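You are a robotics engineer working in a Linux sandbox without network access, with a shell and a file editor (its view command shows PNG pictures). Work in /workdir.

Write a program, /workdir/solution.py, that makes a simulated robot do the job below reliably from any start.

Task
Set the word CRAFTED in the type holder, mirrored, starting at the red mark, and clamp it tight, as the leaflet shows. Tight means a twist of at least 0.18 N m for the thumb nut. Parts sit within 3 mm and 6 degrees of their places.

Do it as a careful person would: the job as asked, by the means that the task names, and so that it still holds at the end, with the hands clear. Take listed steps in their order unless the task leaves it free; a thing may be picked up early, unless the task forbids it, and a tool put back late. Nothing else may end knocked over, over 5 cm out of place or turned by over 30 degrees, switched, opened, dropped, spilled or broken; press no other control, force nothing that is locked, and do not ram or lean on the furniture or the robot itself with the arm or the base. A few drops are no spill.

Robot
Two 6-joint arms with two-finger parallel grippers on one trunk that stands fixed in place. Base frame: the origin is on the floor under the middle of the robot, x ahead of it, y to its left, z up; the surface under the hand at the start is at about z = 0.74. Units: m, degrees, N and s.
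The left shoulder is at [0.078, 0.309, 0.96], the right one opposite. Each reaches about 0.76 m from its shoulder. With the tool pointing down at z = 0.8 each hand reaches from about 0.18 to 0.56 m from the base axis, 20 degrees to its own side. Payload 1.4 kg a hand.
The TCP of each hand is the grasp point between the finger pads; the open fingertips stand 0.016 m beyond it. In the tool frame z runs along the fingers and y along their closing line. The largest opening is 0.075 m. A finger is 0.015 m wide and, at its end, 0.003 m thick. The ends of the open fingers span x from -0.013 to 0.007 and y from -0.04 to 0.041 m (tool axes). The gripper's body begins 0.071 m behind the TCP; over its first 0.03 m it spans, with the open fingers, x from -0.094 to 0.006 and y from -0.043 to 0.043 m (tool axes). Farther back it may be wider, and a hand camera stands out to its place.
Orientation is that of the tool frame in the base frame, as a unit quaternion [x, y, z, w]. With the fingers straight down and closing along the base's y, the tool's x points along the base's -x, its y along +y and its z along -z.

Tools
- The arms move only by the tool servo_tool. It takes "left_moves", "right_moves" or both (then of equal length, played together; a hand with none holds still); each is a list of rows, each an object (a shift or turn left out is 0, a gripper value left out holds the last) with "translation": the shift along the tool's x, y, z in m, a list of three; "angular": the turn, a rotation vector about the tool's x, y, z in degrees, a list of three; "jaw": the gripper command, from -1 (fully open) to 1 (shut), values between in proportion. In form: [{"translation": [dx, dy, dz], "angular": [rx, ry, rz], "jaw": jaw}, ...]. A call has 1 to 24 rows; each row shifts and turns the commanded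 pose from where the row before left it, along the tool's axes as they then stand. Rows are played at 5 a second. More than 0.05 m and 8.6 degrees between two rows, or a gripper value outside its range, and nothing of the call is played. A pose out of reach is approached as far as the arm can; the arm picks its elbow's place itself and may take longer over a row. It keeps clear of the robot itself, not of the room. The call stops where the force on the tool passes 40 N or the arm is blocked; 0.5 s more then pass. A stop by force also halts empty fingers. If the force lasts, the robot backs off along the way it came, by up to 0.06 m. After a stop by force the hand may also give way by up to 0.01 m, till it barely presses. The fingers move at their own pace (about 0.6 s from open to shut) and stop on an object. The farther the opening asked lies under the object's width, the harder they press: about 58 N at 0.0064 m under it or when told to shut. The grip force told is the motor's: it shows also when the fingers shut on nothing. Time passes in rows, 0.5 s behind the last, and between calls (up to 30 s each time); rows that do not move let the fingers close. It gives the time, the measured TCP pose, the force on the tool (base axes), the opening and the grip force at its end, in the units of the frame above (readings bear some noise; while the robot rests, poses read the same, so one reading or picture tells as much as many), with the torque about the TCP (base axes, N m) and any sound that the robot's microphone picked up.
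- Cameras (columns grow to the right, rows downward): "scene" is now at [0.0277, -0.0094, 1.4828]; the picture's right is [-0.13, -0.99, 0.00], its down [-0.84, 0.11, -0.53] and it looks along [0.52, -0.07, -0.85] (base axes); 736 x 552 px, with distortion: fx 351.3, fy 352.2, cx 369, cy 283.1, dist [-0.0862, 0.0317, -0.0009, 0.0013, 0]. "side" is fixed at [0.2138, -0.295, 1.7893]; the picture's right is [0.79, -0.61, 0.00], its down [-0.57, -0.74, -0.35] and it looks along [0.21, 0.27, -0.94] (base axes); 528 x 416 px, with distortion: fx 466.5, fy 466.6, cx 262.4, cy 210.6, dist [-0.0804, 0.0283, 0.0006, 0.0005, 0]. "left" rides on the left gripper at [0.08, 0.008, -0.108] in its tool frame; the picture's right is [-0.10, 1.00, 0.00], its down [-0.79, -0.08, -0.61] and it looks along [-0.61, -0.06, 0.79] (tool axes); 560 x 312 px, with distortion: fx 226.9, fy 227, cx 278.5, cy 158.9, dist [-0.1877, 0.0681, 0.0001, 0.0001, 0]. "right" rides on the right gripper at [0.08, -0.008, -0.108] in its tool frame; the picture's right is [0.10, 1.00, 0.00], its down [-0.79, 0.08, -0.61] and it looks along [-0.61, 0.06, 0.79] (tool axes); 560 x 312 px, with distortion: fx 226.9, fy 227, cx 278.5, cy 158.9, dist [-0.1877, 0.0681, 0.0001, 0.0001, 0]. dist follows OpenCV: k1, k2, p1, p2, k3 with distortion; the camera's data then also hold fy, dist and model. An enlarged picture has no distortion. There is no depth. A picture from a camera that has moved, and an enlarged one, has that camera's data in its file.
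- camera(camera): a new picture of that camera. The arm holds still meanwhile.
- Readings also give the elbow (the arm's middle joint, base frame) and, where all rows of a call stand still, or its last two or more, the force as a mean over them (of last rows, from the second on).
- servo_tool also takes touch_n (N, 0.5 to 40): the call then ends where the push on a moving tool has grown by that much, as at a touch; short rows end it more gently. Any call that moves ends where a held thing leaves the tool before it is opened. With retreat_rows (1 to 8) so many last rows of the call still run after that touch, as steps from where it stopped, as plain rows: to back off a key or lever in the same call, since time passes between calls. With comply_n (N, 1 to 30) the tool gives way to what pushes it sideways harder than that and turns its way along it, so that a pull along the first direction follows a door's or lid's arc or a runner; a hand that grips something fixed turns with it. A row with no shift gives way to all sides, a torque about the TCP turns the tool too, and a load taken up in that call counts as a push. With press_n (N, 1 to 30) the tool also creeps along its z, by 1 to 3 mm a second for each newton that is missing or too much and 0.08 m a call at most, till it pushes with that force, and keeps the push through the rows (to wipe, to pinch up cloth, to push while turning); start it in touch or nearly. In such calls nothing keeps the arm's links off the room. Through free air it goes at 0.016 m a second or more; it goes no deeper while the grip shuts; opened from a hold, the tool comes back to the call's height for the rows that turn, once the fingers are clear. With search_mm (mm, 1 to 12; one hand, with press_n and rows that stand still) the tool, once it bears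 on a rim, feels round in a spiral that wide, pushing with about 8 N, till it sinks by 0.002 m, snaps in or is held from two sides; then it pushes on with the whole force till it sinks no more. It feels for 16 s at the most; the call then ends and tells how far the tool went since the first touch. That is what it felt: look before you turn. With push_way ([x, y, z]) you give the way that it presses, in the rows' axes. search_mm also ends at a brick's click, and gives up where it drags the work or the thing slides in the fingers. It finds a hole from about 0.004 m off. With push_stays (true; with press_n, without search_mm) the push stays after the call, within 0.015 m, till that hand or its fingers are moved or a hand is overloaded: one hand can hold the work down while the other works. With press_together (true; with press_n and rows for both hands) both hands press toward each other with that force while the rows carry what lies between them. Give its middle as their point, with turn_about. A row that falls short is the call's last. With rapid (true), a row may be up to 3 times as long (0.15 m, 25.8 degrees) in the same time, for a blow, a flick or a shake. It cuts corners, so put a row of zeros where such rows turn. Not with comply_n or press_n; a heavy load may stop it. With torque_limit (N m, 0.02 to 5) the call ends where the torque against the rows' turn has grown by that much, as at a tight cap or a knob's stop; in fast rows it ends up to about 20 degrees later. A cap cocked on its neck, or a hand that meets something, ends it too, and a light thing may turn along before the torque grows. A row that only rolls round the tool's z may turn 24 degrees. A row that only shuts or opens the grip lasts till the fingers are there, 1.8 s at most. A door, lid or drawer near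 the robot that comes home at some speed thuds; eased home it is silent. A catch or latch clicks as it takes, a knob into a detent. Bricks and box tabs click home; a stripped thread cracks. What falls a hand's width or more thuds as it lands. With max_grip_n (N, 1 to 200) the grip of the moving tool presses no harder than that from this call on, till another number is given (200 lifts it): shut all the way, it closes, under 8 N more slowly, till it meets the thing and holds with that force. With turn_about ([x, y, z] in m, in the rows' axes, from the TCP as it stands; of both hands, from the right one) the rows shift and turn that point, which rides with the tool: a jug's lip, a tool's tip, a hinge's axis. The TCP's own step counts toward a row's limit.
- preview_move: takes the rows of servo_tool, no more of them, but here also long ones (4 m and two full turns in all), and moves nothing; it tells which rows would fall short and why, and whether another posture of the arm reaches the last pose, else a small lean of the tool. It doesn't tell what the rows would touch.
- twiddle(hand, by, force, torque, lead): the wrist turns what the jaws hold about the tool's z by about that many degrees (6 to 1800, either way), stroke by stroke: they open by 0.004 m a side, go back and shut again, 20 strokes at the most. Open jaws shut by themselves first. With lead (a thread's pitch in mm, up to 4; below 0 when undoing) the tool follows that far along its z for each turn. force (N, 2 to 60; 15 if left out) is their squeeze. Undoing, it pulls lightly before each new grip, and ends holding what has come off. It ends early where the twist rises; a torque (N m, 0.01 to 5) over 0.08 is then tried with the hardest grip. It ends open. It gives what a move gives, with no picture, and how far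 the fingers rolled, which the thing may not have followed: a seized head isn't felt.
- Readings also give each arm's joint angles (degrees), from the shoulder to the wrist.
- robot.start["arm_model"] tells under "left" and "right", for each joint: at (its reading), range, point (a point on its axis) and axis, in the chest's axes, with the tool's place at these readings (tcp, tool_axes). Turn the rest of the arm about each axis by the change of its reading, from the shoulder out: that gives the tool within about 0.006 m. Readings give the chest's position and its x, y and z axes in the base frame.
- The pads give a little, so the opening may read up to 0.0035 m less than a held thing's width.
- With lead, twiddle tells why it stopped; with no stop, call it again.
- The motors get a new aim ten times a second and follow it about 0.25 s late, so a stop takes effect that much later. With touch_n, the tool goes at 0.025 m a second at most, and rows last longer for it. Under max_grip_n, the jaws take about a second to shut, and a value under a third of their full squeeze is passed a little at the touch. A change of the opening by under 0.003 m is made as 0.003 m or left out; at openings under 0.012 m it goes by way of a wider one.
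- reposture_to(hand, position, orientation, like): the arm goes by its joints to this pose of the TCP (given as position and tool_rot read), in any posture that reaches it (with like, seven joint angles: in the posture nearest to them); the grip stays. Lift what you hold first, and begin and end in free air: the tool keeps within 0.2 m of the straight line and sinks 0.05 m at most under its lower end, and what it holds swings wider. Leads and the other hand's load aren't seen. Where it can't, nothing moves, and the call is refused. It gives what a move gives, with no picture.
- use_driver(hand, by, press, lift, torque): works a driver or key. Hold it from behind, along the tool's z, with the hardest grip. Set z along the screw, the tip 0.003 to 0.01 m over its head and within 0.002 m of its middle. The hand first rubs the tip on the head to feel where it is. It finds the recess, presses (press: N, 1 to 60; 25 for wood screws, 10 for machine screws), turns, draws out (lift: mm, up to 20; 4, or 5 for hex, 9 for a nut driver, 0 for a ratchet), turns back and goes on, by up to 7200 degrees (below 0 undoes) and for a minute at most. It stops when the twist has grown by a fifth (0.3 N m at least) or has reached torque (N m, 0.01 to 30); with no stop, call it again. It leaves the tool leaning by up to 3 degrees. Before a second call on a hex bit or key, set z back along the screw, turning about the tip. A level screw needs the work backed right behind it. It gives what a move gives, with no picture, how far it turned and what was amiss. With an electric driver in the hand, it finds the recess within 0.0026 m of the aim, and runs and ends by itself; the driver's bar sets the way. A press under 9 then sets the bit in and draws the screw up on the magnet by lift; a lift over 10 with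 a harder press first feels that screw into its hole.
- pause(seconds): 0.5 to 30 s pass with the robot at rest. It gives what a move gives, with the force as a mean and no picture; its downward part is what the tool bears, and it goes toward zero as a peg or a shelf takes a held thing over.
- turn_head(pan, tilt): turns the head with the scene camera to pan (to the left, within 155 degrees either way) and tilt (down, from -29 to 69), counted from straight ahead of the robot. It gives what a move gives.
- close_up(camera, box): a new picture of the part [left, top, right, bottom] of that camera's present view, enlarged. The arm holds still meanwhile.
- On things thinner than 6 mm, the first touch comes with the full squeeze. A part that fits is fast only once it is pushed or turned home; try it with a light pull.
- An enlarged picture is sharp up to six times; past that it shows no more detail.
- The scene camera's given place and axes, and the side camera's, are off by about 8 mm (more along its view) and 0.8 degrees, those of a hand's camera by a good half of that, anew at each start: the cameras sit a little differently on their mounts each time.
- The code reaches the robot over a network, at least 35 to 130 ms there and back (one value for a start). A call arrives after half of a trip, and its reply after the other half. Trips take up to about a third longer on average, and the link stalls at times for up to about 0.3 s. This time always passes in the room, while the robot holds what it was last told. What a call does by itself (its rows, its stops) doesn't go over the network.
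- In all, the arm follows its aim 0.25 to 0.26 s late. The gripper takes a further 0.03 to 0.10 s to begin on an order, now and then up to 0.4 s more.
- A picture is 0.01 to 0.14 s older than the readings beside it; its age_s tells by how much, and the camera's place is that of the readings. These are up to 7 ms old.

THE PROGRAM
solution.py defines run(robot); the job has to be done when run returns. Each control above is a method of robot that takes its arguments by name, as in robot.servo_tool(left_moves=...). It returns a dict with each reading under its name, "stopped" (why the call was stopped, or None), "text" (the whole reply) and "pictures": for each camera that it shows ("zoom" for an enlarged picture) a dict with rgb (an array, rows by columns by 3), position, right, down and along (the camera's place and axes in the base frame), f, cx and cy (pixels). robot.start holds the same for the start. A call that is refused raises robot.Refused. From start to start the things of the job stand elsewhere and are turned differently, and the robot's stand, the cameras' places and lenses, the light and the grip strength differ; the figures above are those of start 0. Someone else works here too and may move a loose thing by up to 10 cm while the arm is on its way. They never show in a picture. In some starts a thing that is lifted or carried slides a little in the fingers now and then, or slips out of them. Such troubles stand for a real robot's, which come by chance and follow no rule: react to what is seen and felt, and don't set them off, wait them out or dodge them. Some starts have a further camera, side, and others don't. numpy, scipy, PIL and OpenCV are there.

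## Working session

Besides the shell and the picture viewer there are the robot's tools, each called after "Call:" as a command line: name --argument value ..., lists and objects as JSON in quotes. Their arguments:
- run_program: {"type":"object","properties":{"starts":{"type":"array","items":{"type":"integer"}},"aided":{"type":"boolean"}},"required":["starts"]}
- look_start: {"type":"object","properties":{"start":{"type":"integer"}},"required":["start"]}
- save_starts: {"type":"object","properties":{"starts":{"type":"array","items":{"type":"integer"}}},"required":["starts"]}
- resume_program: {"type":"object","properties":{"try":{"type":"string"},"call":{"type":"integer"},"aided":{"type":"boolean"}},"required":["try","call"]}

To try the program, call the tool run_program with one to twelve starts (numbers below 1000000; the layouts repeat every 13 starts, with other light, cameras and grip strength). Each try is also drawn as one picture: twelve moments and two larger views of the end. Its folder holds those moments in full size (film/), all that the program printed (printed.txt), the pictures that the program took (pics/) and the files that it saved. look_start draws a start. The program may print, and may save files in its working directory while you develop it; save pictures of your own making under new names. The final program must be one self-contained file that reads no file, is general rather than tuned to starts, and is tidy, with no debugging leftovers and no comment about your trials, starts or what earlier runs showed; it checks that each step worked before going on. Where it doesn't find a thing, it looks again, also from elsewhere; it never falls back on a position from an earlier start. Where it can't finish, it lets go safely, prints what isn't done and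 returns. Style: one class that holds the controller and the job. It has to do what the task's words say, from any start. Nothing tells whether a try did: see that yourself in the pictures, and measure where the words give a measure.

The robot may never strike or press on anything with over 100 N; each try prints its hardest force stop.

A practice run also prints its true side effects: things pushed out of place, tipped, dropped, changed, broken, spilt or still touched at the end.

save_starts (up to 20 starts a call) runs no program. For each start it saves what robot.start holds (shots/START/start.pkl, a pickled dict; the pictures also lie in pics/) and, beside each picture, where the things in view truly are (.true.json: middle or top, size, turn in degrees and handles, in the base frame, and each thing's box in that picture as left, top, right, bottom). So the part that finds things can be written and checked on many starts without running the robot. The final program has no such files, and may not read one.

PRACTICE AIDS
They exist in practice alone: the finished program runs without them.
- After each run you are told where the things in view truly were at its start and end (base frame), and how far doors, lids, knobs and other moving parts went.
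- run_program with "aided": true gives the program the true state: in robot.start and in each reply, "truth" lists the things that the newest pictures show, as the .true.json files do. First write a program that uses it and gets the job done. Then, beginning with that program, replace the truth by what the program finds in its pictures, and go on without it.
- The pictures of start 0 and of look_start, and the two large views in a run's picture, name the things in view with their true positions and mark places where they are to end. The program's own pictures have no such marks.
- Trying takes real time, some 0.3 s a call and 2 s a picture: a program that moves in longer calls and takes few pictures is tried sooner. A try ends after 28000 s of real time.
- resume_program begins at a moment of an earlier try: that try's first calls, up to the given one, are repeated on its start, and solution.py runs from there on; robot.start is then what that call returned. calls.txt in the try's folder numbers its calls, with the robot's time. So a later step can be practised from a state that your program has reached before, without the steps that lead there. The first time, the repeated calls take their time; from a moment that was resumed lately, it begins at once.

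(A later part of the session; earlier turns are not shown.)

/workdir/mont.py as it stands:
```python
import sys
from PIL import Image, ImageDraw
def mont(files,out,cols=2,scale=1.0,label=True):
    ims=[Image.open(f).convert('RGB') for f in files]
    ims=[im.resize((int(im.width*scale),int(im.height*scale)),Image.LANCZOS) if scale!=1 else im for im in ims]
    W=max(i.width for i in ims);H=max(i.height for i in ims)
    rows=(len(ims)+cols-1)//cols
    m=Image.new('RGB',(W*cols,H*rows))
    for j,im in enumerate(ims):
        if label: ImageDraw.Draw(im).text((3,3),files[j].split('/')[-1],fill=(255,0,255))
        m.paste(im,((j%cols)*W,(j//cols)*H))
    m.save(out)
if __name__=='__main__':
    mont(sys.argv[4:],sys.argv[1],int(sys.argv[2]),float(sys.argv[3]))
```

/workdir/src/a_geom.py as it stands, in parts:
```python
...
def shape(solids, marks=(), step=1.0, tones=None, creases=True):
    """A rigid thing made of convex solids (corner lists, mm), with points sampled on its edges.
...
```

Call:
run_program --starts '[0,3,5,6,7,8,9,10,11,12]' --aided true

```text
start 0: the program ran to its end; ended at 78 s after 58 calls; force stops 1, the hardest at 40 N; side effects: none; picture: runs/007_start0/film.png
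truly, at the start (base frame, m): type holder middle [0.501, -0.076, 0.758], turned -95.0 degrees; brass letter c middle [0.577, 0.231, 0.761], turned -21.0 degrees; brass letter r middle [0.648, 0.182, 0.755], turned -161.0 degrees; brass letter a middle [0.408, 0.007, 0.755], turned 15.0 degrees; brass letter f middle [0.655, 0.124, 0.755], turned 46.0 degrees; brass letter t middle [0.56, 0.11, 0.761], turned 84.0 degrees; brass letter e middle [0.415, 0.222, 0.755], turned -82.0 degrees; brass letter d middle [0.593, 0.165, 0.761], turned -85.0 degrees; blank spacer middle [0.657, -0.394, 0.752], turned -180.0 degrees; clamp plate middle [0.575, -0.335, 0.756], turned -90.0 degrees; thumb nut middle [0.505, -0.33, 0.751], turned 90.0 degrees; thumb nut middle [0.384, -0.284, 0.745], turned -113.0 degrees; clamp plate board middle [0.54, -0.335, 0.747], turned -90.0 degrees; yellow duster middle [0.541, 0.434, 0.75], its own corners [[0.682, 0.357, 0.741], [0.617, 0.542, 0.741], [0.438, 0.536, 0.743], [0.431, 0.359, 0.741]], 58% lying open; brass letter p middle [0.487, 0.165, 0.761], turned 88.0 degrees; brass letter g middle [0.54, 0.165, 0.761], turned -95.0 degrees
truly, at the end (base frame, m): type holder middle [0.501, -0.076, 0.758], turned -95.0 degrees; brass letter c middle [0.577, 0.231, 0.761], turned -21.0 degrees; brass letter r middle [0.648, 0.182, 0.755], turned -161.0 degrees; brass letter a middle [0.408, 0.007, 0.755], turned 15.0 degrees; brass letter f middle [0.655, 0.124, 0.755], turned 46.0 degrees; brass letter t middle [0.56, 0.11, 0.761], turned 84.0 degrees; brass letter e middle [0.415, 0.222, 0.755], turned -82.0 degrees; brass letter d middle [0.593, 0.165, 0.761], turned -85.0 degrees; blank spacer middle [0.657, -0.394, 0.752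], turned -180.0 degrees; clamp plate middle [0.575, -0.335, 0.756], turned -90.0 degrees; thumb nut middle [0.505, -0.33, 0.751], turned 90.0 degrees; thumb nut middle [0.384, -0.284, 0.745], turned -113.0 degrees
stopped stopped in row 1 (left hand): the force on the tool passed its limit at 40 N (the readings are from after the stop); the commanded pose is now the measured one
001, 0.96]
chest axes: [[1.0, 0.0, 0.0], [0.0, 1.0, 0.0], [0.0, 0.0, 1.0]]
head pan, tilt: [-7.3, 58.2]
stops so far: 1, the hardest at 40 N
stopped in row 1 (left hand): the force on the tool passed its limit at 40 N (the readings are from after the stop); the commanded pose is now the measured one

start 3: the program ran to its end; ended at 76 s after 58 calls; force stops 0; side effects: none; picture: runs/007_start3/film.png
truly, at the start (base frame, m): type holder middle [0.524, -0.179, 0.758], turned -91.0 degrees; brass letter c middle [0.523, 0.205, 0.749], turned 2.0 degrees; brass letter r middle [0.738, 0.117, 0.755], turned 106.0 degrees; brass letter a middle [0.413, -0.091, 0.755], turned 79.0 degrees; brass letter f middle [0.562, 0.016, 0.761], turned -119.0 degrees; brass letter t middle [0.534, -0.028, 0.761], turned -14.0 degrees; brass letter e middle [0.485, 0.095, 0.761], turned -120.0 degrees; brass letter d middle [0.587, 0.056, 0.761], turned 4.0 degrees; blank spacer middle [0.399, -0.138, 0.752], turned 95.0 degrees; clamp plate middle [0.575, -0.436, 0.756], turned -89.0 degrees; thumb nut middle [0.505, -0.432, 0.751], turned 91.0 degrees; thumb nut middle [0.416, -0.527, 0.745], turned 121.0 degrees; yellow duster middle [0.541, 0.334, 0.75], its own corners [[0.682, 0.257, 0.741], [0.617, 0.442, 0.741], [0.438, 0.436, 0.743], [0.431, 0.259, 0.741]], 58%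 lying open; clamp plate board middle [0.54, -0.437, 0.747], turned -89.0 degrees; brass letter p middle [0.487, 0.065, 0.761], turned 89.0 degrees
truly, at the end (base frame, m): type holder middle [0.524, -0.179, 0.758], turned -91.0 degrees; brass letter c middle [0.523, 0.205, 0.749], turned 2.0 degrees; brass letter r middle [0.738, 0.117, 0.755], turned 106.0 degrees; brass letter a middle [0.413, -0.091, 0.755], turned 79.0 degrees; brass letter f middle [0.562, 0.016, 0.761], turned -119.0 degrees; brass letter t middle [0.534, -0.028, 0.761], turned -14.0 degrees; brass letter e middle [0.485, 0.095, 0.761], turned -120.0 degrees; brass letter d middle [0.587, 0.056, 0.761], turned 4.0 degrees; blank spacer middle [0.399, -0.138, 0.752], turned 95.0 degrees; clamp plate middle [0.575, -0.436, 0.756], turned -89.0 degrees; thumb nut middle [0.505, -0.432, 0.751], turned 91.0 degrees; thumb nut middle [0.416, -0.527, 0.745], turned 121.0 degrees
rce: 0.1
right_joint angles: [-69.9, 0.8, 0.0, 109.8, 69.0, 90.7, -0.5]
right_elbow: [0.0681, -0.3221, 1.224]
left joints allow a turn about the tool's z of: [110.0, -110.0]
chest position: [0.0, 0.0, 0.96]
chest axes: [[1.0, 0.0, 0.0], [0.0, 1.0, 0.0], [0.0, 0.0, 1.0]]
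head pan, tilt: [-11.2, 58.8]

start 5: the program ran to its end; ended at 78 s after 58 calls; force stops 1, the hardest at 40 N; side effects: none; picture: runs/007_start5/film.png
truly, at the start (base frame, m): type holder middle [0.512, -0.127, 0.758], turned -93.0 degrees; brass letter c middle [0.569, 0.169, 0.761], turned 167.0 degrees; brass letter r middle [0.648, 0.185, 0.755], turned 142.0 degrees; brass letter a middle [0.421, -0.073, 0.755], turned -94.0 degrees; brass letter f middle [0.598, 0.062, 0.761], turned -22.0 degrees; brass letter t middle [0.541, 0.028, 0.761], turned -80.0 degrees; brass letter e middle [0.437, 0.169, 0.746], turned -5.0 degrees; brass letter d middle [0.65, 0.005, 0.755], turned 57.0 degrees; blank spacer middle [0.712, -0.459, 0.752], turned 90.0 degrees; clamp plate middle [0.572, -0.387, 0.756], turned -89.0 degrees; thumb nut middle [0.502, -0.383, 0.751], turned 91.0 degrees; thumb nut middle [0.439, -0.204, 0.745], turned 155.0 degrees; yellow duster middle [0.541, 0.384, 0.75], its own corners [[0.682, 0.307, 0.741], [0.617, 0.492, 0.741], [0.438, 0.486, 0.743], [0.431, 0.309, 0.741]], 58% lying open; clamp plate board middle [0.537, -0.387, 0.747], turned -89.0 degrees; brass letter p middle [0.479, 0.116, 0.761], turned 87.0 degrees; brass letter g middle [0.532, 0.115, 0.761], turned -96.0 degrees
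truly, at the end (base frame, m): type holder middle [0.512, -0.127, 0.758], turned -93.0 degrees; brass letter c middle [0.569, 0.169, 0.761], turned 167.0 degrees; brass letter r middle [0.648, 0.185, 0.755], turned 142.0 degrees; brass letter a middle [0.421, -0.073, 0.755], turned -94.0 degrees; brass letter f middle [0.598, 0.062, 0.761], turned -22.0 degrees; brass letter t middle [0.541, 0.028, 0.761], turned -80.0 degrees; brass letter e middle [0.437, 0.169, 0.746], turned -5.0 degrees; brass letter d middle [0.65, 0.005, 0.755], turned 57.0 degrees; blank spacer middle [0.712, -0.459, 0.752], turned 90.0 degrees; clamp plate middle [0.572, -0.387, 0.756], turned -89.0 degrees; thumb nut middle [0.502, -0.383, 0.751], turned 91.0 degrees; thumb nut middle [0.439, -0.204, 0.745], turned 155.0 degrees; clamp plate board middle [0.537, -0.387, 0.747], turned -89.0 degrees
stopped stopped in row 8 (right hand): the arm was blocked; the commanded pose is now the measured one
stopped stopped in row 1 (right hand): the force on the tool passed its limit at 40 N (the readings are from after the stop); the commanded pose is now the measured one
 2.4, 0.0, 110.9, 69.4, 92.3, 0.6]
right_elbow: [0.0708, -0.329, 1.224]
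left joints allow a turn about the tool's z of: [110.0, -110.0]
chest position: [-0.0, 0.0, 0.96]
chest axes: [[1.0, 0.0, 0.0], [0.0, 1.0, 0.0], [0.0, 0.0, 1.0]]
head pan, tilt: [-21.1, 64.1]
stops so far: 2, the hardest at 40 N

start 6: the program ran to its end; ended at 77 s after 58 calls; force stops 0; side effects: none; picture: runs/007_start6/film.png
truly, at the start (base frame, m): type holder middle [0.519, -0.082, 0.758], turned -92.0 degrees; brass letter c middle [0.563, 0.3, 0.761], turned 112.0 degrees; brass letter r middle [0.661, 0.253, 0.755], turned -94.0 degrees; brass letter a middle [0.474, 0.161, 0.761], turned 75.0 degrees; brass letter f middle [0.66, 0.039, 0.755], turned -86.0 degrees; brass letter t middle [0.514, 0.072, 0.747], turned -155.0 degrees; brass letter e middle [0.475, 0.239, 0.761], turned -8.0 degrees; brass letter d middle [0.727, 0.156, 0.755], turned 89.0 degrees; blank spacer middle [0.647, -0.258, 0.752], turned -128.0 degrees; clamp plate middle [0.575, -0.335, 0.756], turned -90.0 degrees; thumb nut middle [0.505, -0.33, 0.751], turned 90.0 degrees; thumb nut middle [0.448, -0.133, 0.745], turned 18.0 degrees; clamp plate board middle [0.54, -0.335, 0.747], turned -90.0 degrees; yellow duster middle [0.541, 0.434, 0.75], its own corners [[0.682, 0.357, 0.741], [0.617, 0.542, 0.741], [0.438, 0.536, 0.743], [0.431, 0.359, 0.741]], 58% lying open; brass letter p middle [0.493, 0.195, 0.761], turned 93.0 degrees; brass letter g middle [0.546, 0.199, 0.761], turned -90.0 degrees
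truly, at the end (base frame, m): type holder middle [0.519, -0.082, 0.758], turned -92.0 degrees; brass letter c middle [0.563, 0.3, 0.761], turned 112.0 degrees; brass letter r middle [0.661, 0.253, 0.755], turned -94.0 degrees; brass letter a middle [0.474, 0.161, 0.761], turned 75.0 degrees; brass letter f middle [0.66, 0.039, 0.755], turned -86.0 degrees; brass letter t middle [0.514, 0.072, 0.747], turned -155.0 degrees; brass letter e middle [0.475, 0.239, 0.761], turned -8.0 degrees; brass letter d middle [0.727, 0.156, 0.755], turned 89.0 degrees; blank spacer middle [0.647, -0.258, 0.752], turned -128.0 degrees; clamp plate middle [0.575, -0.335, 0.756], turned -90.0 degrees; thumb nut middle [0.505, -0.33, 0.751], turned 90.0 degrees; thumb nut middle [0.448, -0.133, 0.745], turned 18.0 degrees; yellow duster middle [0.541, 0.434, 0.75], its own corners [[0.682, 0.357, 0.741], [0.617, 0.542, 0.741], [0.438, 0.536, 0.743], [0.431, 0.359, 0.741]], 58% lying open
 0.1
right_joint angles: [-69.9, 0.9, 0.0, 109.7, 68.9, 90.8, 0.6]
right_elbow: [0.068, -0.3229, 1.224]
left joints allow a turn about the tool's z of: [110.0, -110.0]
chest position: [-0.0001, 0.0001, 0.96]
chest axes: [[1.0, 0.0, 0.0], [0.0, 1.0, 0.0], [0.0, 0.0, 1.0]]
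head pan, tilt: [-0.7, 53.3]

start 7: the program ran to its end; ended at 80 s after 58 calls; force stops 0; side effects: none; picture: runs/007_start7/film.png
truly, at the start (base frame, m): type holder middle [0.515, -0.08, 0.758], turned -90.0 degrees; brass letter c middle [0.528, 0.25, 0.761], turned -97.0 degrees; brass letter r middle [0.655, 0.205, 0.755], turned -101.0 degrees; brass letter a middle [0.437, 0.16, 0.761], turned -122.0 degrees; brass letter f middle [0.651, 0.059, 0.755], turned 175.0 degrees; brass letter t middle [0.514, 0.057, 0.749], turned -174.0 degrees; brass letter e middle [0.476, 0.261, 0.761], turned -106.0 degrees; brass letter d middle [0.719, 0.174, 0.755], turned 164.0 degrees; blank spacer middle [0.668, -0.253, 0.752], turned -176.0 degrees; clamp plate middle [0.572, -0.346, 0.756], turned -92.0 degrees; thumb nut middle [0.502, -0.339, 0.751], turned 88.0 degrees; thumb nut middle [0.412, -0.198, 0.745], turned -27.0 degrees; yellow duster middle [0.541, 0.434, 0.75], its own corners [[0.682, 0.357, 0.741], [0.617, 0.542, 0.741], [0.438, 0.536, 0.743], [0.431, 0.359, 0.741]], 58% lying open; clamp plate board middle [0.537, -0.345, 0.747], turned -92.0 degrees; brass letter p middle [0.464, 0.2, 0.761], turned 77.0 degrees; brass letter g middle [0.516, 0.189, 0.761], turned -106.0 degrees
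truly, at the end (base frame, m): type holder middle [0.515, -0.08, 0.758], turned -90.0 degrees; brass letter c middle [0.528, 0.25, 0.761], turned -97.0 degrees; brass letter r middle [0.655, 0.205, 0.755], turned -101.0 degrees; brass letter a middle [0.437, 0.16, 0.761], turned -122.0 degrees; brass letter f middle [0.651, 0.059, 0.755], turned 175.0 degrees; brass letter t middle [0.514, 0.057, 0.749], turned -174.0 degrees; brass letter e middle [0.476, 0.261, 0.761], turned -106.0 degrees; brass letter d middle [0.719, 0.174, 0.755], turned 164.0 degrees; blank spacer middle [0.668, -0.253, 0.752], turned -176.0 degrees; clamp plate middle [0.572, -0.346, 0.756], turned -92.0 degrees; thumb nut middle [0.502, -0.339, 0.751], turned 88.0 degrees; thumb nut middle [0.412, -0.198, 0.745], turned -27.0 degrees

right_joint angles: [-69.7, 0.9, 0.0, 109.4, 69.3, 91.0, 0.1]
right_elbow: [0.0678, -0.323, 1.2241]
left joints allow a turn about the tool's z of: [110.0, -110.0]
chest position: [-0.0, 0.0, 0.9601]
chest axes: [[1.0, 0.0, 0.0001], [0.0, 1.0, 0.0], [-0.0001, 0.0, 1.0]]
head pan, tilt: [-5.5, 49.5]

start 8: the program ran to its end; ended at 82 s after 58 calls; force stops 0; side effects: none; picture: runs/007_start8/film.png
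truly, at the start (base frame, m): type holder middle [0.536, 0.023, 0.758], turned -94.0 degrees; brass letter c middle [0.521, 0.315, 0.761], turned -39.0 degrees; brass letter r middle [0.654, 0.285, 0.748], turned -173.0 degrees; brass letter a middle [0.422, 0.146, 0.755], turned 36.0 degrees; brass letter f middle [0.6, 0.166, 0.761], turned -113.0 degrees; brass letter t middle [0.54, 0.203, 0.761], turned 89.0 degrees; brass letter e middle [0.403, 0.274, 0.755], turned -11.0 degrees; brass letter d middle [0.603, 0.241, 0.761], turned -1.0 degrees; blank spacer middle [0.45, -0.101, 0.752], turned -166.0 degrees; clamp plate middle [0.574, -0.257, 0.756], turned -85.0 degrees; thumb nut middle [0.504, -0.258, 0.751], turned 95.0 degrees; thumb nut middle [0.365, -0.126, 0.745], turned -15.0 degrees; clamp plate board middle [0.539, -0.26, 0.747], turned -85.0 degrees; yellow duster middle [0.541, 0.534, 0.75], its own corners [[0.682, 0.457, 0.741], [0.617, 0.642, 0.741], [0.438, 0.636, 0.743], [0.431, 0.459, 0.741]], 58% lying open; brass letter p middle [0.487, 0.265, 0.761], turned 89.0 degrees; brass letter g middle [0.54, 0.265, 0.761], turned -94.0 degrees
truly, at the end (base frame, m): type holder middle [0.536, 0.023, 0.758], turned -94.0 degrees; brass letter c middle [0.521, 0.315, 0.761], turned -39.0 degrees; brass letter r middle [0.654, 0.285, 0.748], turned -173.0 degrees; brass letter a middle [0.422, 0.146, 0.755], turned 36.0 degrees; brass letter f middle [0.6, 0.166, 0.761], turned -113.0 degrees; brass letter t middle [0.54, 0.203, 0.761], turned 89.0 degrees; brass letter e middle [0.403, 0.274, 0.755], turned -11.0 degrees; brass letter d middle [0.603, 0.241, 0.761], turned -1.0 degrees; blank spacer middle [0.45, -0.101, 0.752], turned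 -166.0 degrees; clamp plate middle [0.574, -0.257, 0.756], turned -85.0 degrees; thumb nut middle [0.504, -0.258, 0.751], turned 95.0 degrees; thumb nut middle [0.365, -0.126, 0.745], turned -15.0 degrees; yellow duster middle [0.541, 0.534, 0.75], its own corners [[0.682, 0.457, 0.741], [0.617, 0.642, 0.741], [0.438, 0.636, 0.743], [0.431, 0.459, 0.741]], 58% lying open
stopped stopped in row 13 (right hand): the arm was blocked; the commanded pose is now the measured one
gles: [-54.2, 5.2, 0.0, 105.2, 67.0, 91.0, 0.5]
right_elbow: [0.0861, -0.3359, 1.223]
left joints allow a turn about the tool's z of: [110.0, -110.0]
chest position: [-0.0001, 0.0002, 0.9599]
chest axes: [[1.0, 0.0, 0.0], [0.0, 1.0, 0.0], [0.0, 0.0, 1.0]]
head pan, tilt: [-9.9, 62.3]
stops so far: 1

start 9: the program ran to its end; ended at 79 s after 58 calls; force stops 0; side effects: none; picture: runs/007_start9/film.png
truly, at the start (base frame, m): type holder middle [0.54, 0.021, 0.758], turned -95.0 degrees; brass letter c middle [0.56, 0.361, 0.761], turned -160.0 degrees; brass letter r middle [0.587, 0.305, 0.761], turned -1.0 degrees; brass letter a middle [0.433, 0.191, 0.749], turned 103.0 degrees; brass letter f middle [0.657, 0.091, 0.755], turned -5.0 degrees; brass letter t middle [0.558, 0.184, 0.761], turned -137.0 degrees; brass letter e middle [0.383, 0.306, 0.755], turned -84.0 degrees; brass letter d middle [0.597, 0.269, 0.761], turned -85.0 degrees; blank spacer middle [0.428, -0.262, 0.752], turned 44.0 degrees; clamp plate middle [0.576, -0.25, 0.756], turned -89.0 degrees; thumb nut middle [0.506, -0.246, 0.751], turned 91.0 degrees; thumb nut middle [0.337, -0.111, 0.745], turned -145.0 degrees; brass letter p middle [0.491, 0.269, 0.761], turned 89.0 degrees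; brass letter g middle [0.544, 0.269, 0.761], turned -94.0 degrees; letter board middle [0.544, 0.269, 0.743], turned -90.0 degrees; clamp plate board middle [0.541, -0.251, 0.747], turned -89.0 degrees
truly, at the end (base frame, m): type holder middle [0.54, 0.021, 0.758], turned -95.0 degrees; brass letter c middle [0.56, 0.361, 0.761], turned -160.0 degrees; brass letter r middle [0.587, 0.305, 0.761], turned -1.0 degrees; brass letter a middle [0.433, 0.191, 0.749], turned 103.0 degrees; brass letter f middle [0.657, 0.091, 0.755], turned -5.0 degrees; brass letter t middle [0.558, 0.184, 0.761], turned -137.0 degrees; brass letter e middle [0.383, 0.306, 0.755], turned -84.0 degrees; brass letter d middle [0.597, 0.269, 0.761], turned -85.0 degrees; blank spacer middle [0.428, -0.262, 0.752], turned 44.0 degrees; clamp plate middle [0.576, -0.25, 0.756], turned -89.0 degrees; thumb nut middle [0.506, -0.246, 0.751], turned 91.0 degrees; thumb nut middle [0.337, -0.111, 0.745], turned -145.0 degrees; yellow duster middle [0.541, 0.534, 0.75], its own corners [[0.682, 0.457, 0.741], [0.617, 0.642, 0.741], [0.438, 0.636, 0.743], [0.431, 0.459, 0.741]], 58% lying open
stopped stopped in row 14 (right hand): the arm was blocked; the commanded pose is now the measured one
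: [-60.7, 2.3, 0.0, 107.8, 68.9, 91.2, 0.8]
right_elbow: [0.075, -0.3269, 1.2241]
left joints allow a turn about the tool's z of: [110.0, -110.0]
chest position: [0.0002, -0.0001, 0.96]
chest axes: [[1.0, 0.0, 0.0001], [0.0, 1.0, 0.0], [-0.0001, 0.0, 1.0]]
head pan, tilt: [2.9, 59.0]
stops so far: 1

start 10: the program ran to its end; ended at 83 s after 58 calls; force stops 0; side effects: none; picture: runs/007_start10/film.png
truly, at the start (base frame, m): type holder middle [0.497, -0.175, 0.758], turned -90.0 degrees; brass letter c middle [0.559, 0.162, 0.761], turned 116.0 degrees; brass letter r middle [0.661, 0.156, 0.749], turned -80.0 degrees; brass letter a middle [0.432, 0.029, 0.755], turned 78.0 degrees; brass letter f middle [0.596, -0.149, 0.755], turned -6.0 degrees; brass letter t middle [0.556, -0.013, 0.761], turned -50.0 degrees; brass letter e middle [0.43, 0.157, 0.755], turned 171.0 degrees; brass letter d middle [0.67, 0.041, 0.755], turned 103.0 degrees; blank spacer middle [0.637, -0.295, 0.752], turned -154.0 degrees; clamp plate middle [0.575, -0.435, 0.756], turned -90.0 degrees; thumb nut middle [0.505, -0.43, 0.751], turned 90.0 degrees; thumb nut middle [0.403, -0.258, 0.745], turned -64.0 degrees; yellow duster middle [0.541, 0.334, 0.75], its own corners [[0.682, 0.257, 0.741], [0.617, 0.442, 0.741], [0.438, 0.436, 0.743], [0.431, 0.259, 0.741]], 58% lying open; clamp plate board middle [0.54, -0.435, 0.747], turned -90.0 degrees; brass letter p middle [0.487, 0.065, 0.761], turned 89.0 degrees; brass letter g middle [0.54, 0.065, 0.761], turned -94.0 degrees
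truly, at the end (base frame, m): type holder middle [0.497, -0.175, 0.758], turned -90.0 degrees; brass letter c middle [0.559, 0.162, 0.761], turned 116.0 degrees; brass letter r middle [0.661, 0.156, 0.749], turned -80.0 degrees; brass letter a middle [0.432, 0.029, 0.755], turned 78.0 degrees; brass letter f middle [0.596, -0.149, 0.755], turned -6.0 degrees; brass letter t middle [0.556, -0.013, 0.761], turned -50.0 degrees; brass letter e middle [0.43, 0.157, 0.755], turned 171.0 degrees; brass letter d middle [0.67, 0.041, 0.755], turned 103.0 degrees; blank spacer middle [0.637, -0.295, 0.752], turned -154.0 degrees; clamp plate middle [0.575, -0.435, 0.756], turned -90.0 degrees; thumb nut middle [0.505, -0.43, 0.751], turned 90.0 degrees; thumb nut middle [0.403, -0.258, 0.745], turned -64.0 degrees
.2
right_joint angles: [-69.9, 0.7, 0.0, 110.2, 68.8, 90.8, -0.6]
right_elbow: [0.068, -0.3221, 1.2237]
left joints allow a turn about the tool's z of: [110.0, -110.0]
chest position: [-0.0, -0.0001, 0.9599]
chest axes: [[1.0, 0.0, 0.0], [0.0, 1.0, 0.0], [0.0, 0.0, 1.0]]
head pan, tilt: [-3.0, 52.2]

start 11: the program ran to its end; ended at 80 s after 58 calls; force stops 0; side effects: none; picture: runs/007_start11/film.png
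truly, at the start (base frame, m): type holder middle [0.48, -0.08, 0.758], turned -83.0 degrees; brass letter c middle [0.553, 0.305, 0.747], turned 80.0 degrees; brass letter r middle [0.557, 0.229, 0.761], turned 34.0 degrees; brass letter a middle [0.483, 0.109, 0.761], turned -159.0 degrees; brass letter f middle [0.562, -0.041, 0.755], turned 2.0 degrees; brass letter t middle [0.519, 0.112, 0.761], turned 87.0 degrees; brass letter e middle [0.47, 0.238, 0.761], turned -96.0 degrees; brass letter d middle [0.67, 0.194, 0.755], turned -157.0 degrees; blank spacer middle [0.56, 0.047, 0.752], turned 92.0 degrees; clamp plate middle [0.575, -0.335, 0.756], turned -90.0 degrees; thumb nut middle [0.505, -0.33, 0.751], turned 90.0 degrees; thumb nut middle [0.4, -0.211, 0.745], turned 131.0 degrees; clamp plate board middle [0.54, -0.335, 0.747], turned -90.0 degrees; yellow duster middle [0.541, 0.434, 0.75], its own corners [[0.682, 0.357, 0.741], [0.617, 0.542, 0.741], [0.438, 0.536, 0.743], [0.431, 0.359, 0.741]], 58% lying open; brass letter p middle [0.468, 0.176, 0.761], turned 87.0 degrees; brass letter g middle [0.521, 0.174, 0.761], turned -96.0 degrees
truly, at the end (base frame, m): type holder middle [0.48, -0.08, 0.758], turned -83.0 degrees; brass letter c middle [0.553, 0.305, 0.747], turned 80.0 degrees; brass letter r middle [0.557, 0.229, 0.761], turned 34.0 degrees; brass letter a middle [0.483, 0.109, 0.761], turned -159.0 degrees; brass letter f middle [0.562, -0.041, 0.755], turned 2.0 degrees; brass letter t middle [0.519, 0.112, 0.761], turned 87.0 degrees; brass letter e middle [0.47, 0.238, 0.761], turned -96.0 degrees; brass letter d middle [0.67, 0.194, 0.755], turned -157.0 degrees; blank spacer middle [0.56, 0.047, 0.752], turned 92.0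 degrees; clamp plate middle [0.575, -0.335, 0.756], turned -90.0 degrees; thumb nut middle [0.505, -0.33, 0.751], turned 90.0 degrees; thumb nut middle [0.4, -0.211, 0.745], turned 131.0 degrees; yellow duster middle [0.541, 0.434, 0.75], its own corners [[0.682, 0.357, 0.741], [0.617, 0.542, 0.741], [0.438, 0.536, 0.743], [0.431, 0.359, 0.741]], 58% lying open
0.1
right_joint angles: [-69.7, 1.1, 0.0, 109.8, 68.9, 90.7, -0.7]
right_elbow: [0.0691, -0.3239, 1.224]
left joints allow a turn about the tool's z of: [110.0, -110.0]
chest position: [-0.0, -0.0001, 0.9599]
chest axes: [[1.0, 0.0, 0.0], [0.0, 1.0, 0.0], [0.0, 0.0, 1.0]]
head pan, tilt: [4.7, 60.1]

start 12: the program ran to its end; ended at 79 s after 58 calls; force stops 0; side effects: none; picture: runs/007_start12/film.png
truly, at the start (base frame, m): type holder middle [0.505, -0.083, 0.758], turned -91.0 degrees; brass letter c middle [0.538, 0.257, 0.761], turned 75.0 degrees; brass letter r middle [0.699, 0.245, 0.755], turned -3.0 degrees; brass letter a middle [0.498, 0.07, 0.761], turned 109.0 degrees; brass letter f middle [0.64, -0.01, 0.755], turned -89.0 degrees; brass letter t middle [0.533, 0.105, 0.761], turned 92.0 degrees; brass letter e middle [0.474, 0.26, 0.761], turned 80.0 degrees; brass letter d middle [0.691, 0.203, 0.755], turned 6.0 degrees; blank spacer middle [0.416, -0.138, 0.752], turned 15.0 degrees; clamp plate middle [0.571, -0.348, 0.756], turned -85.0 degrees; thumb nut middle [0.501, -0.349, 0.751], turned 95.0 degrees; thumb nut middle [0.458, -0.382, 0.749], turned 155.0 degrees; yellow duster middle [0.541, 0.434, 0.75], its own corners [[0.682, 0.357, 0.741], [0.617, 0.542, 0.741], [0.438, 0.536, 0.743], [0.431, 0.359, 0.741]], 58% lying open; clamp plate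 board middle [0.536, -0.351, 0.747], turned -85.0 degrees; brass letter p middle [0.477, 0.164, 0.761], turned 92.0 degrees
truly, at the end (base frame, m): type holder middle [0.505, -0.083, 0.758], turned -91.0 degrees; brass letter c middle [0.538, 0.257, 0.761], turned 75.0 degrees; brass letter r middle [0.699, 0.245, 0.755], turned -3.0 degrees; brass letter a middle [0.498, 0.07, 0.761], turned 109.0 degrees; brass letter f middle [0.64, -0.01, 0.755], turned -89.0 degrees; brass letter t middle [0.533, 0.105, 0.761], turned 92.0 degrees; brass letter e middle [0.474, 0.26, 0.761], turned 80.0 degrees; brass letter d middle [0.691, 0.203, 0.755], turned 6.0 degrees; blank spacer middle [0.416, -0.138, 0.752], turned 15.0 degrees; clamp plate middle [0.571, -0.348, 0.756], turned -85.0 degrees; thumb nut middle [0.501, -0.349, 0.751], turned 95.0 degrees; thumb nut middle [0.458, -0.382, 0.749], turned 155.0 degrees
 0.0
right_joint angles: [-70.2, 0.7, 0.0, 109.9, 68.8, 90.7, 0.2]
right_elbow: [0.0681, -0.3221, 1.2242]
left joints allow a turn about the tool's z of: [110.0, -110.0]
chest position: [0.0001, -0.0, 0.9598]
chest axes: [[1.0, 0.0, 0.0], [0.0, 1.0, 0.0], [0.0, 0.0, 1.0]]
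head pan, tilt: [0.0, 58.3]
```

```bash
cd /workdir; for s in 0 5 8 9; do echo == $s; grep -n -i "stop\|block" runs/007_start$s/calls.txt | cut -c1-200; done; head -c 700 runs/007_start8/calls.txt; python3 -c "
import numpy as np
np.set_printoptions(precision=1,suppress=True,linewidth=170)
for s in(3,5,8):
    r=np.load(f'runs/007_start{s}/rec.npy');print(s)
    for x in r: 
        if x[1]==1 : print(x[0],x[8:14],x[14:]-x[8:14])
"; python3 mont.py pics/m.png 2 0.9 runs/007_start{0,5,8,9}/pics/*_scene.png 2>/dev/null; ls runs/007_start5/pics | head -20; ls runs/007_start5/film
```

```text
== 0
== 5
== 8
== 9
1 3.2 s servo_tool
2 5.4 s servo_tool
3 6.4 s servo_tool
4 8.6 s servo_tool
5 12.2 s servo_tool
6 14.5 s servo_tool
7 15.5 s servo_tool
8 17.7 s servo_tool
9 22.1 s servo_tool
10 24.5 s servo_tool
11 25.4 s servo_tool
12 27.6 s servo_tool
13 29.0 s servo_tool
14 30.0 s servo_tool
15 30.8 s servo_tool
16 31.6 s servo_tool
17 32.4 s servo_tool
18 36.0 s servo_tool
19 39.1 s servo_tool
20 41.5 s servo_tool
21 43.7 s servo_tool
22 44.7 s servo_tool
23 46.9 s servo_tool
24 50.6 s servo_tool
25 52.9 s servo_tool
26 53.9 s servo_tool
27 56.1 s servo_tool
28 60.5 s servo_tool
29 62.7 s servo_tool
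30 63.8 s servo_tool
31 66.1 s servo_tool
32 67.7 s servo_tool
33 68.8 s servo_tool
34 69.6 s servo_tool3
-1.0 [-5. 54. 36. 15.  0.  0.] [ 0.4 -2.1  2.7  0.5 -1.4  1.8]
-1.0 [-5. 57. 30. 15.  0.  0.] [ 0.4 -1.7  1.3 -0.6 -0.9  0.5]
-1.0 [-5. 59. 26. 15.  0.  0.] [ 0.4 -2.4  2.7 -0.7 -0.9  0.6]
-1.0 [-5. 61. 22. 15.  0.  0.] [ 0.3 -3.   4.4 -2.  -0.7  0.5]
-1.0 [-5. 63. 18. 15.  0.  0.] [ 0.3 -3.3  4.7 -3.  -0.8  0.5]
1.0 [ 5. 54. 36. 15.  0.  0.] [ 0.4 -2.1  2.2  1.  -1.7  1.8]
1.0 [ 5. 57. 30. 15.  0.  0.] [ 0.4 -2.1  1.9  0.2 -1.   0.7]
1.0 [ 5. 59. 26. 15.  0.  0.] [ 0.4 -1.6  0.8 -0.4 -0.9  0.8]
1.0 [ 5. 61. 22. 15.  0.  0.] [ 0.4 -2.7  3.3 -1.  -1.   0.8]
1.0 [ 5. 63. 18. 15.  0.  0.] [ 0.4 -2.1  1.7 -1.4 -1.   0.8]
5
-1.0 [-5. 54. 36. 15.  0.  0.] [ 0.4  0.3  2.8 -0.2 -0.3  2.2]
-1.0 [-5. 57. 30. 15.  0.  0.] [ 0.3 -1.2  5.9 -2.4  0.2  1.7]
-1.0 [-5. 59. 26. 15.  0.  0.] [ 0.3 -1.5  5.9 -4.9  0.1  1.6]
-1.0 [-5. 61. 22. 15.  0.  0.] [ 0.3 -1.4  8.  -5.   0.1  1.5]
-1.0 [-5. 63. 18. 15.  0.  0.] [ 0.4  0.6 12.9 -3.4 -0.   1.6]
1.0 [ 5. 54. 36. 15.  0.  0.] [ 0.5 -2.1  1.8  1.4 -1.   1. ]
1.0 [ 5. 57. 30. 15.  0.  0.] [ 0.5 -2.4  2.5  0.3 -1.   0.6]
1.0 [ 5. 59. 26. 15.  0.  0.] [ 0.5 -2.5  2.9 -0.1 -1.   0.6]
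1.0 [ 5. 61. 22. 15.  0.  0.] [ 0.5 -4.3  6.5 -1.2 -1.1  0.5]
1.0 [ 5. 63. 18. 15.  0.  0.] [ 0.5 -3.3  4.3 -2.5 -1.   0.5]
8
-1.0 [-5. 54. 36. 15.  0.  0.] [ 0.4 -2.1  2.1  1.6 -1.6  2. ]
-1.0 [-5. 57. 30. 15.  0.  0.] [ 0.3 -2.1  1.6  1.4 -1.   0.7]
-1.0 [-5. 59. 26. 15.  0.  0.] [ 0.3 -2.   1.7  1.6 -1.   0.6]
-1.0 [-5. 61. 22. 15.  0.  0.] [ 0.3 -1.9  2.3  1.5 -1.   0.7]
-1.0 [-5. 63. 18. 15.  0.  0.] [ 0.3 -2.5  2.1  0.7 -0.9  0.6]
1.0 [ 5. 54. 36. 15.  0.  0.] [ 0.3 -1.9  1.7  1.3 -1.1  1.7]
1.0 [ 5. 57. 30. 15.  0.  0.] [ 0.3 -2.   1.9  0.5 -0.7  0.8]
1.0 [ 5. 59. 26. 15.  0.  0.] [ 0.3 -2.7  3.4  0.2 -0.7  0.7]
1.0 [ 5. 61. 22. 15.  0.  0.] [ 0.3 -1.8  1.3  0.4 -0.6  0.8]
1.0 [ 5. 63. 18. 15.  0.  0.] [ 0.3 -3.2  4.4 -1.2 -0.6  0.9]
000_left.json
000_left.png
000_right.json
000_right.png
000_scene.json
000_scene.png
000_side.json
000_side.png
052_scene.json
052_scene.png
053_zoom.json
053_zoom.png
054_zoom.json
054_zoom.png
055_zoom.json
055_zoom.png
056_zoom.json
056_zoom.png
057_zoom.json
057_zoom.png
00_0s.png
01_5s.png
02_16s.png
03_23s.png
04_28s.png
05_35s.png
06_49s.png
07_54s.png
08_60s.png
09_66s.png
10_77s.png
11_78s.png
```

View /workdir/runs/007_start5/film.png

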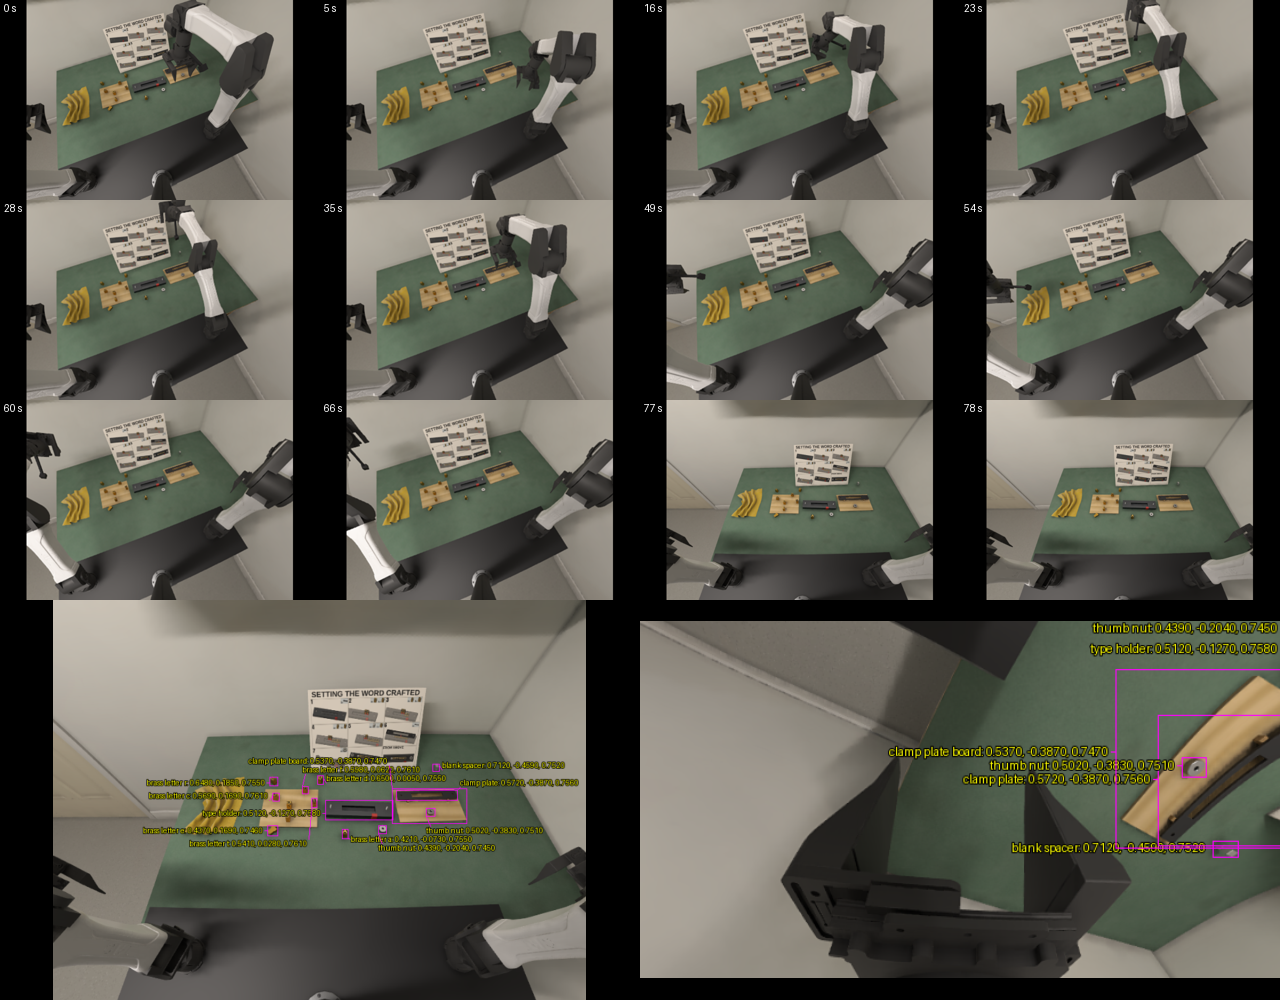

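```bash
cd /workdir; python3 mont.py pics/m.png 2 0.95 runs/007_start{0,8,9,3}/pics/052_scene.png; python3 -c "
import numpy as np
np.set_printoptions(precision=1,suppress=True,linewidth=170)
r=np.load(f'runs/007_start0/rec.npy')
for x in r:
    if x[0]==1 and x[1]==1: print(x[0],x[8:14],x[14:]-x[8:14])
R=np.array([np.load(f'runs/007_start{s}/rec.npy') for s in(3,6,7,8,9,10,11,12)])
np.set_printoptions(precision=2)
for i in range(R.shape[1]):
    if R[0,i,1]==0: d=R[:,i,8:14]-R[:,i,14:]; print(R[0,i,0],R[0,i,2],R[0,i,8:14],d.mean(0),d.std(0))
"
```

```text
1.0 [ 5. 54. 36. 15.  0.  0.] [ 0.3 -1.9  1.4  1.4 -1.9  1.7]
1.0 [ 5. 57. 30. 15.  0.  0.] [ 0.3 -1.7  1.8 -0.7 -1.1  0.7]
1.0 [ 5. 59. 26. 15.  0.  0.] [ 0.3 -2.   1.2 -2.2 -1.1  0.6]
1.0 [ 5. 61. 22. 15.  0.  0.] [ 0.3 -2.   0.6 -2.3 -1.   0.6]
1.0 [ 5. 63. 18. 15.  0.  0.] [ 0.4 -0.5  8.   0.6 -1.3  0.7]
-1.0 1.0 [-30.  10. 115.  50.   0.   0.] [ 0.48  1.21  0.68 -1.16  1.23  0.78] [0.17 0.2  0.17 0.22 0.16 0.13]
-1.0 -1.0 [-30.  10. 115.  50.   0.   0.] [-0.45 -1.5  -1.16  1.26 -1.24 -0.93] [0.1  0.23 0.27 0.21 0.12 0.11]
-1.0 1.0 [-10.  28.  80.  45.  20. -70.] [ 0.43  1.56  0.47 -1.06  1.28  0.74] [0.1  0.14 0.23 0.25 0.17 0.27]
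-1.0 -1.0 [-10.  28.  80.  45.  20. -70.] [-0.47 -1.9  -1.34  1.41 -1.16 -1.  ] [0.09 0.11 0.2  0.2  0.17 0.17]
-1.0 1.0 [ -5.  48.  48.  20. -10.  20.] [ 0.45  1.73  0.47 -1.38  1.17  0.88] [0.05 0.24 0.4  0.22 0.18 0.14]
-1.0 -1.0 [ -5.  48.  48.  20. -10.  20.] [-0.43 -2.19 -1.43  1.61 -1.23 -0.86] [0.06 0.32 0.58 0.47 0.15 0.16]
1.0 1.0 [ 30.  10. 115.  50.   0.   0.] [ 0.34  1.03  0.86 -1.2   1.12  0.82] [0.1  0.13 0.2  0.2  0.18 0.19]
1.0 -1.0 [ 30.  10. 115.  50.   0.   0.] [-0.38 -1.53 -1.14  1.19 -1.25 -0.76] [0.16 0.25 0.25 0.2  0.2  0.16]
1.0 1.0 [ 10.  28.  80.  45.  20. -70.] [ 0.39  1.36  0.89 -1.44  1.21  0.81] [0.08 0.18 0.29 0.31 0.18 0.13]
1.0 -1.0 [ 10.  28.  80.  45.  20. -70.] [-0.43 -2.08 -0.92  1.07 -1.19 -0.94] [0.11 0.12 0.28 0.29 0.19 0.1 ]
1.0 1.0 [  5.  48.  48.  20. -10.  20.] [ 0.34  1.9   0.44 -1.32  1.18  0.87] [0.13 0.13 0.34 0.31 0.16 0.11]
1.0 -1.0 [  5.  48.  48.  20. -10.  20.] [-0.43 -2.   -1.73  1.92 -1.16 -0.92] [0.08 0.18 0.38 0.21 0.13 0.09]Traceback (most recent call last):
  File "/workdir/mont.py", line 14, in <module>
    mont(sys.argv[4:],sys.argv[1],int(sys.argv[2]),float(sys.argv[3]))
    ~~~~^^^^^^^^^^^^^^^^^^^^^^^^^^^^^^^^^^^^^^^^^^^^^^^^^^^^^^^^^^^^^^
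  File "/workdir/mont.py", line 4, in mont
    ims=[Image.open(f).convert('RGB') for f in files]
         ~~~~~~~~~~^^^
    fp = builtins.open(filename, "rb")
FileNotFoundError: [Errno 2] No such file or directory: 'runs/007_start0/pics/052_scene.png'
```

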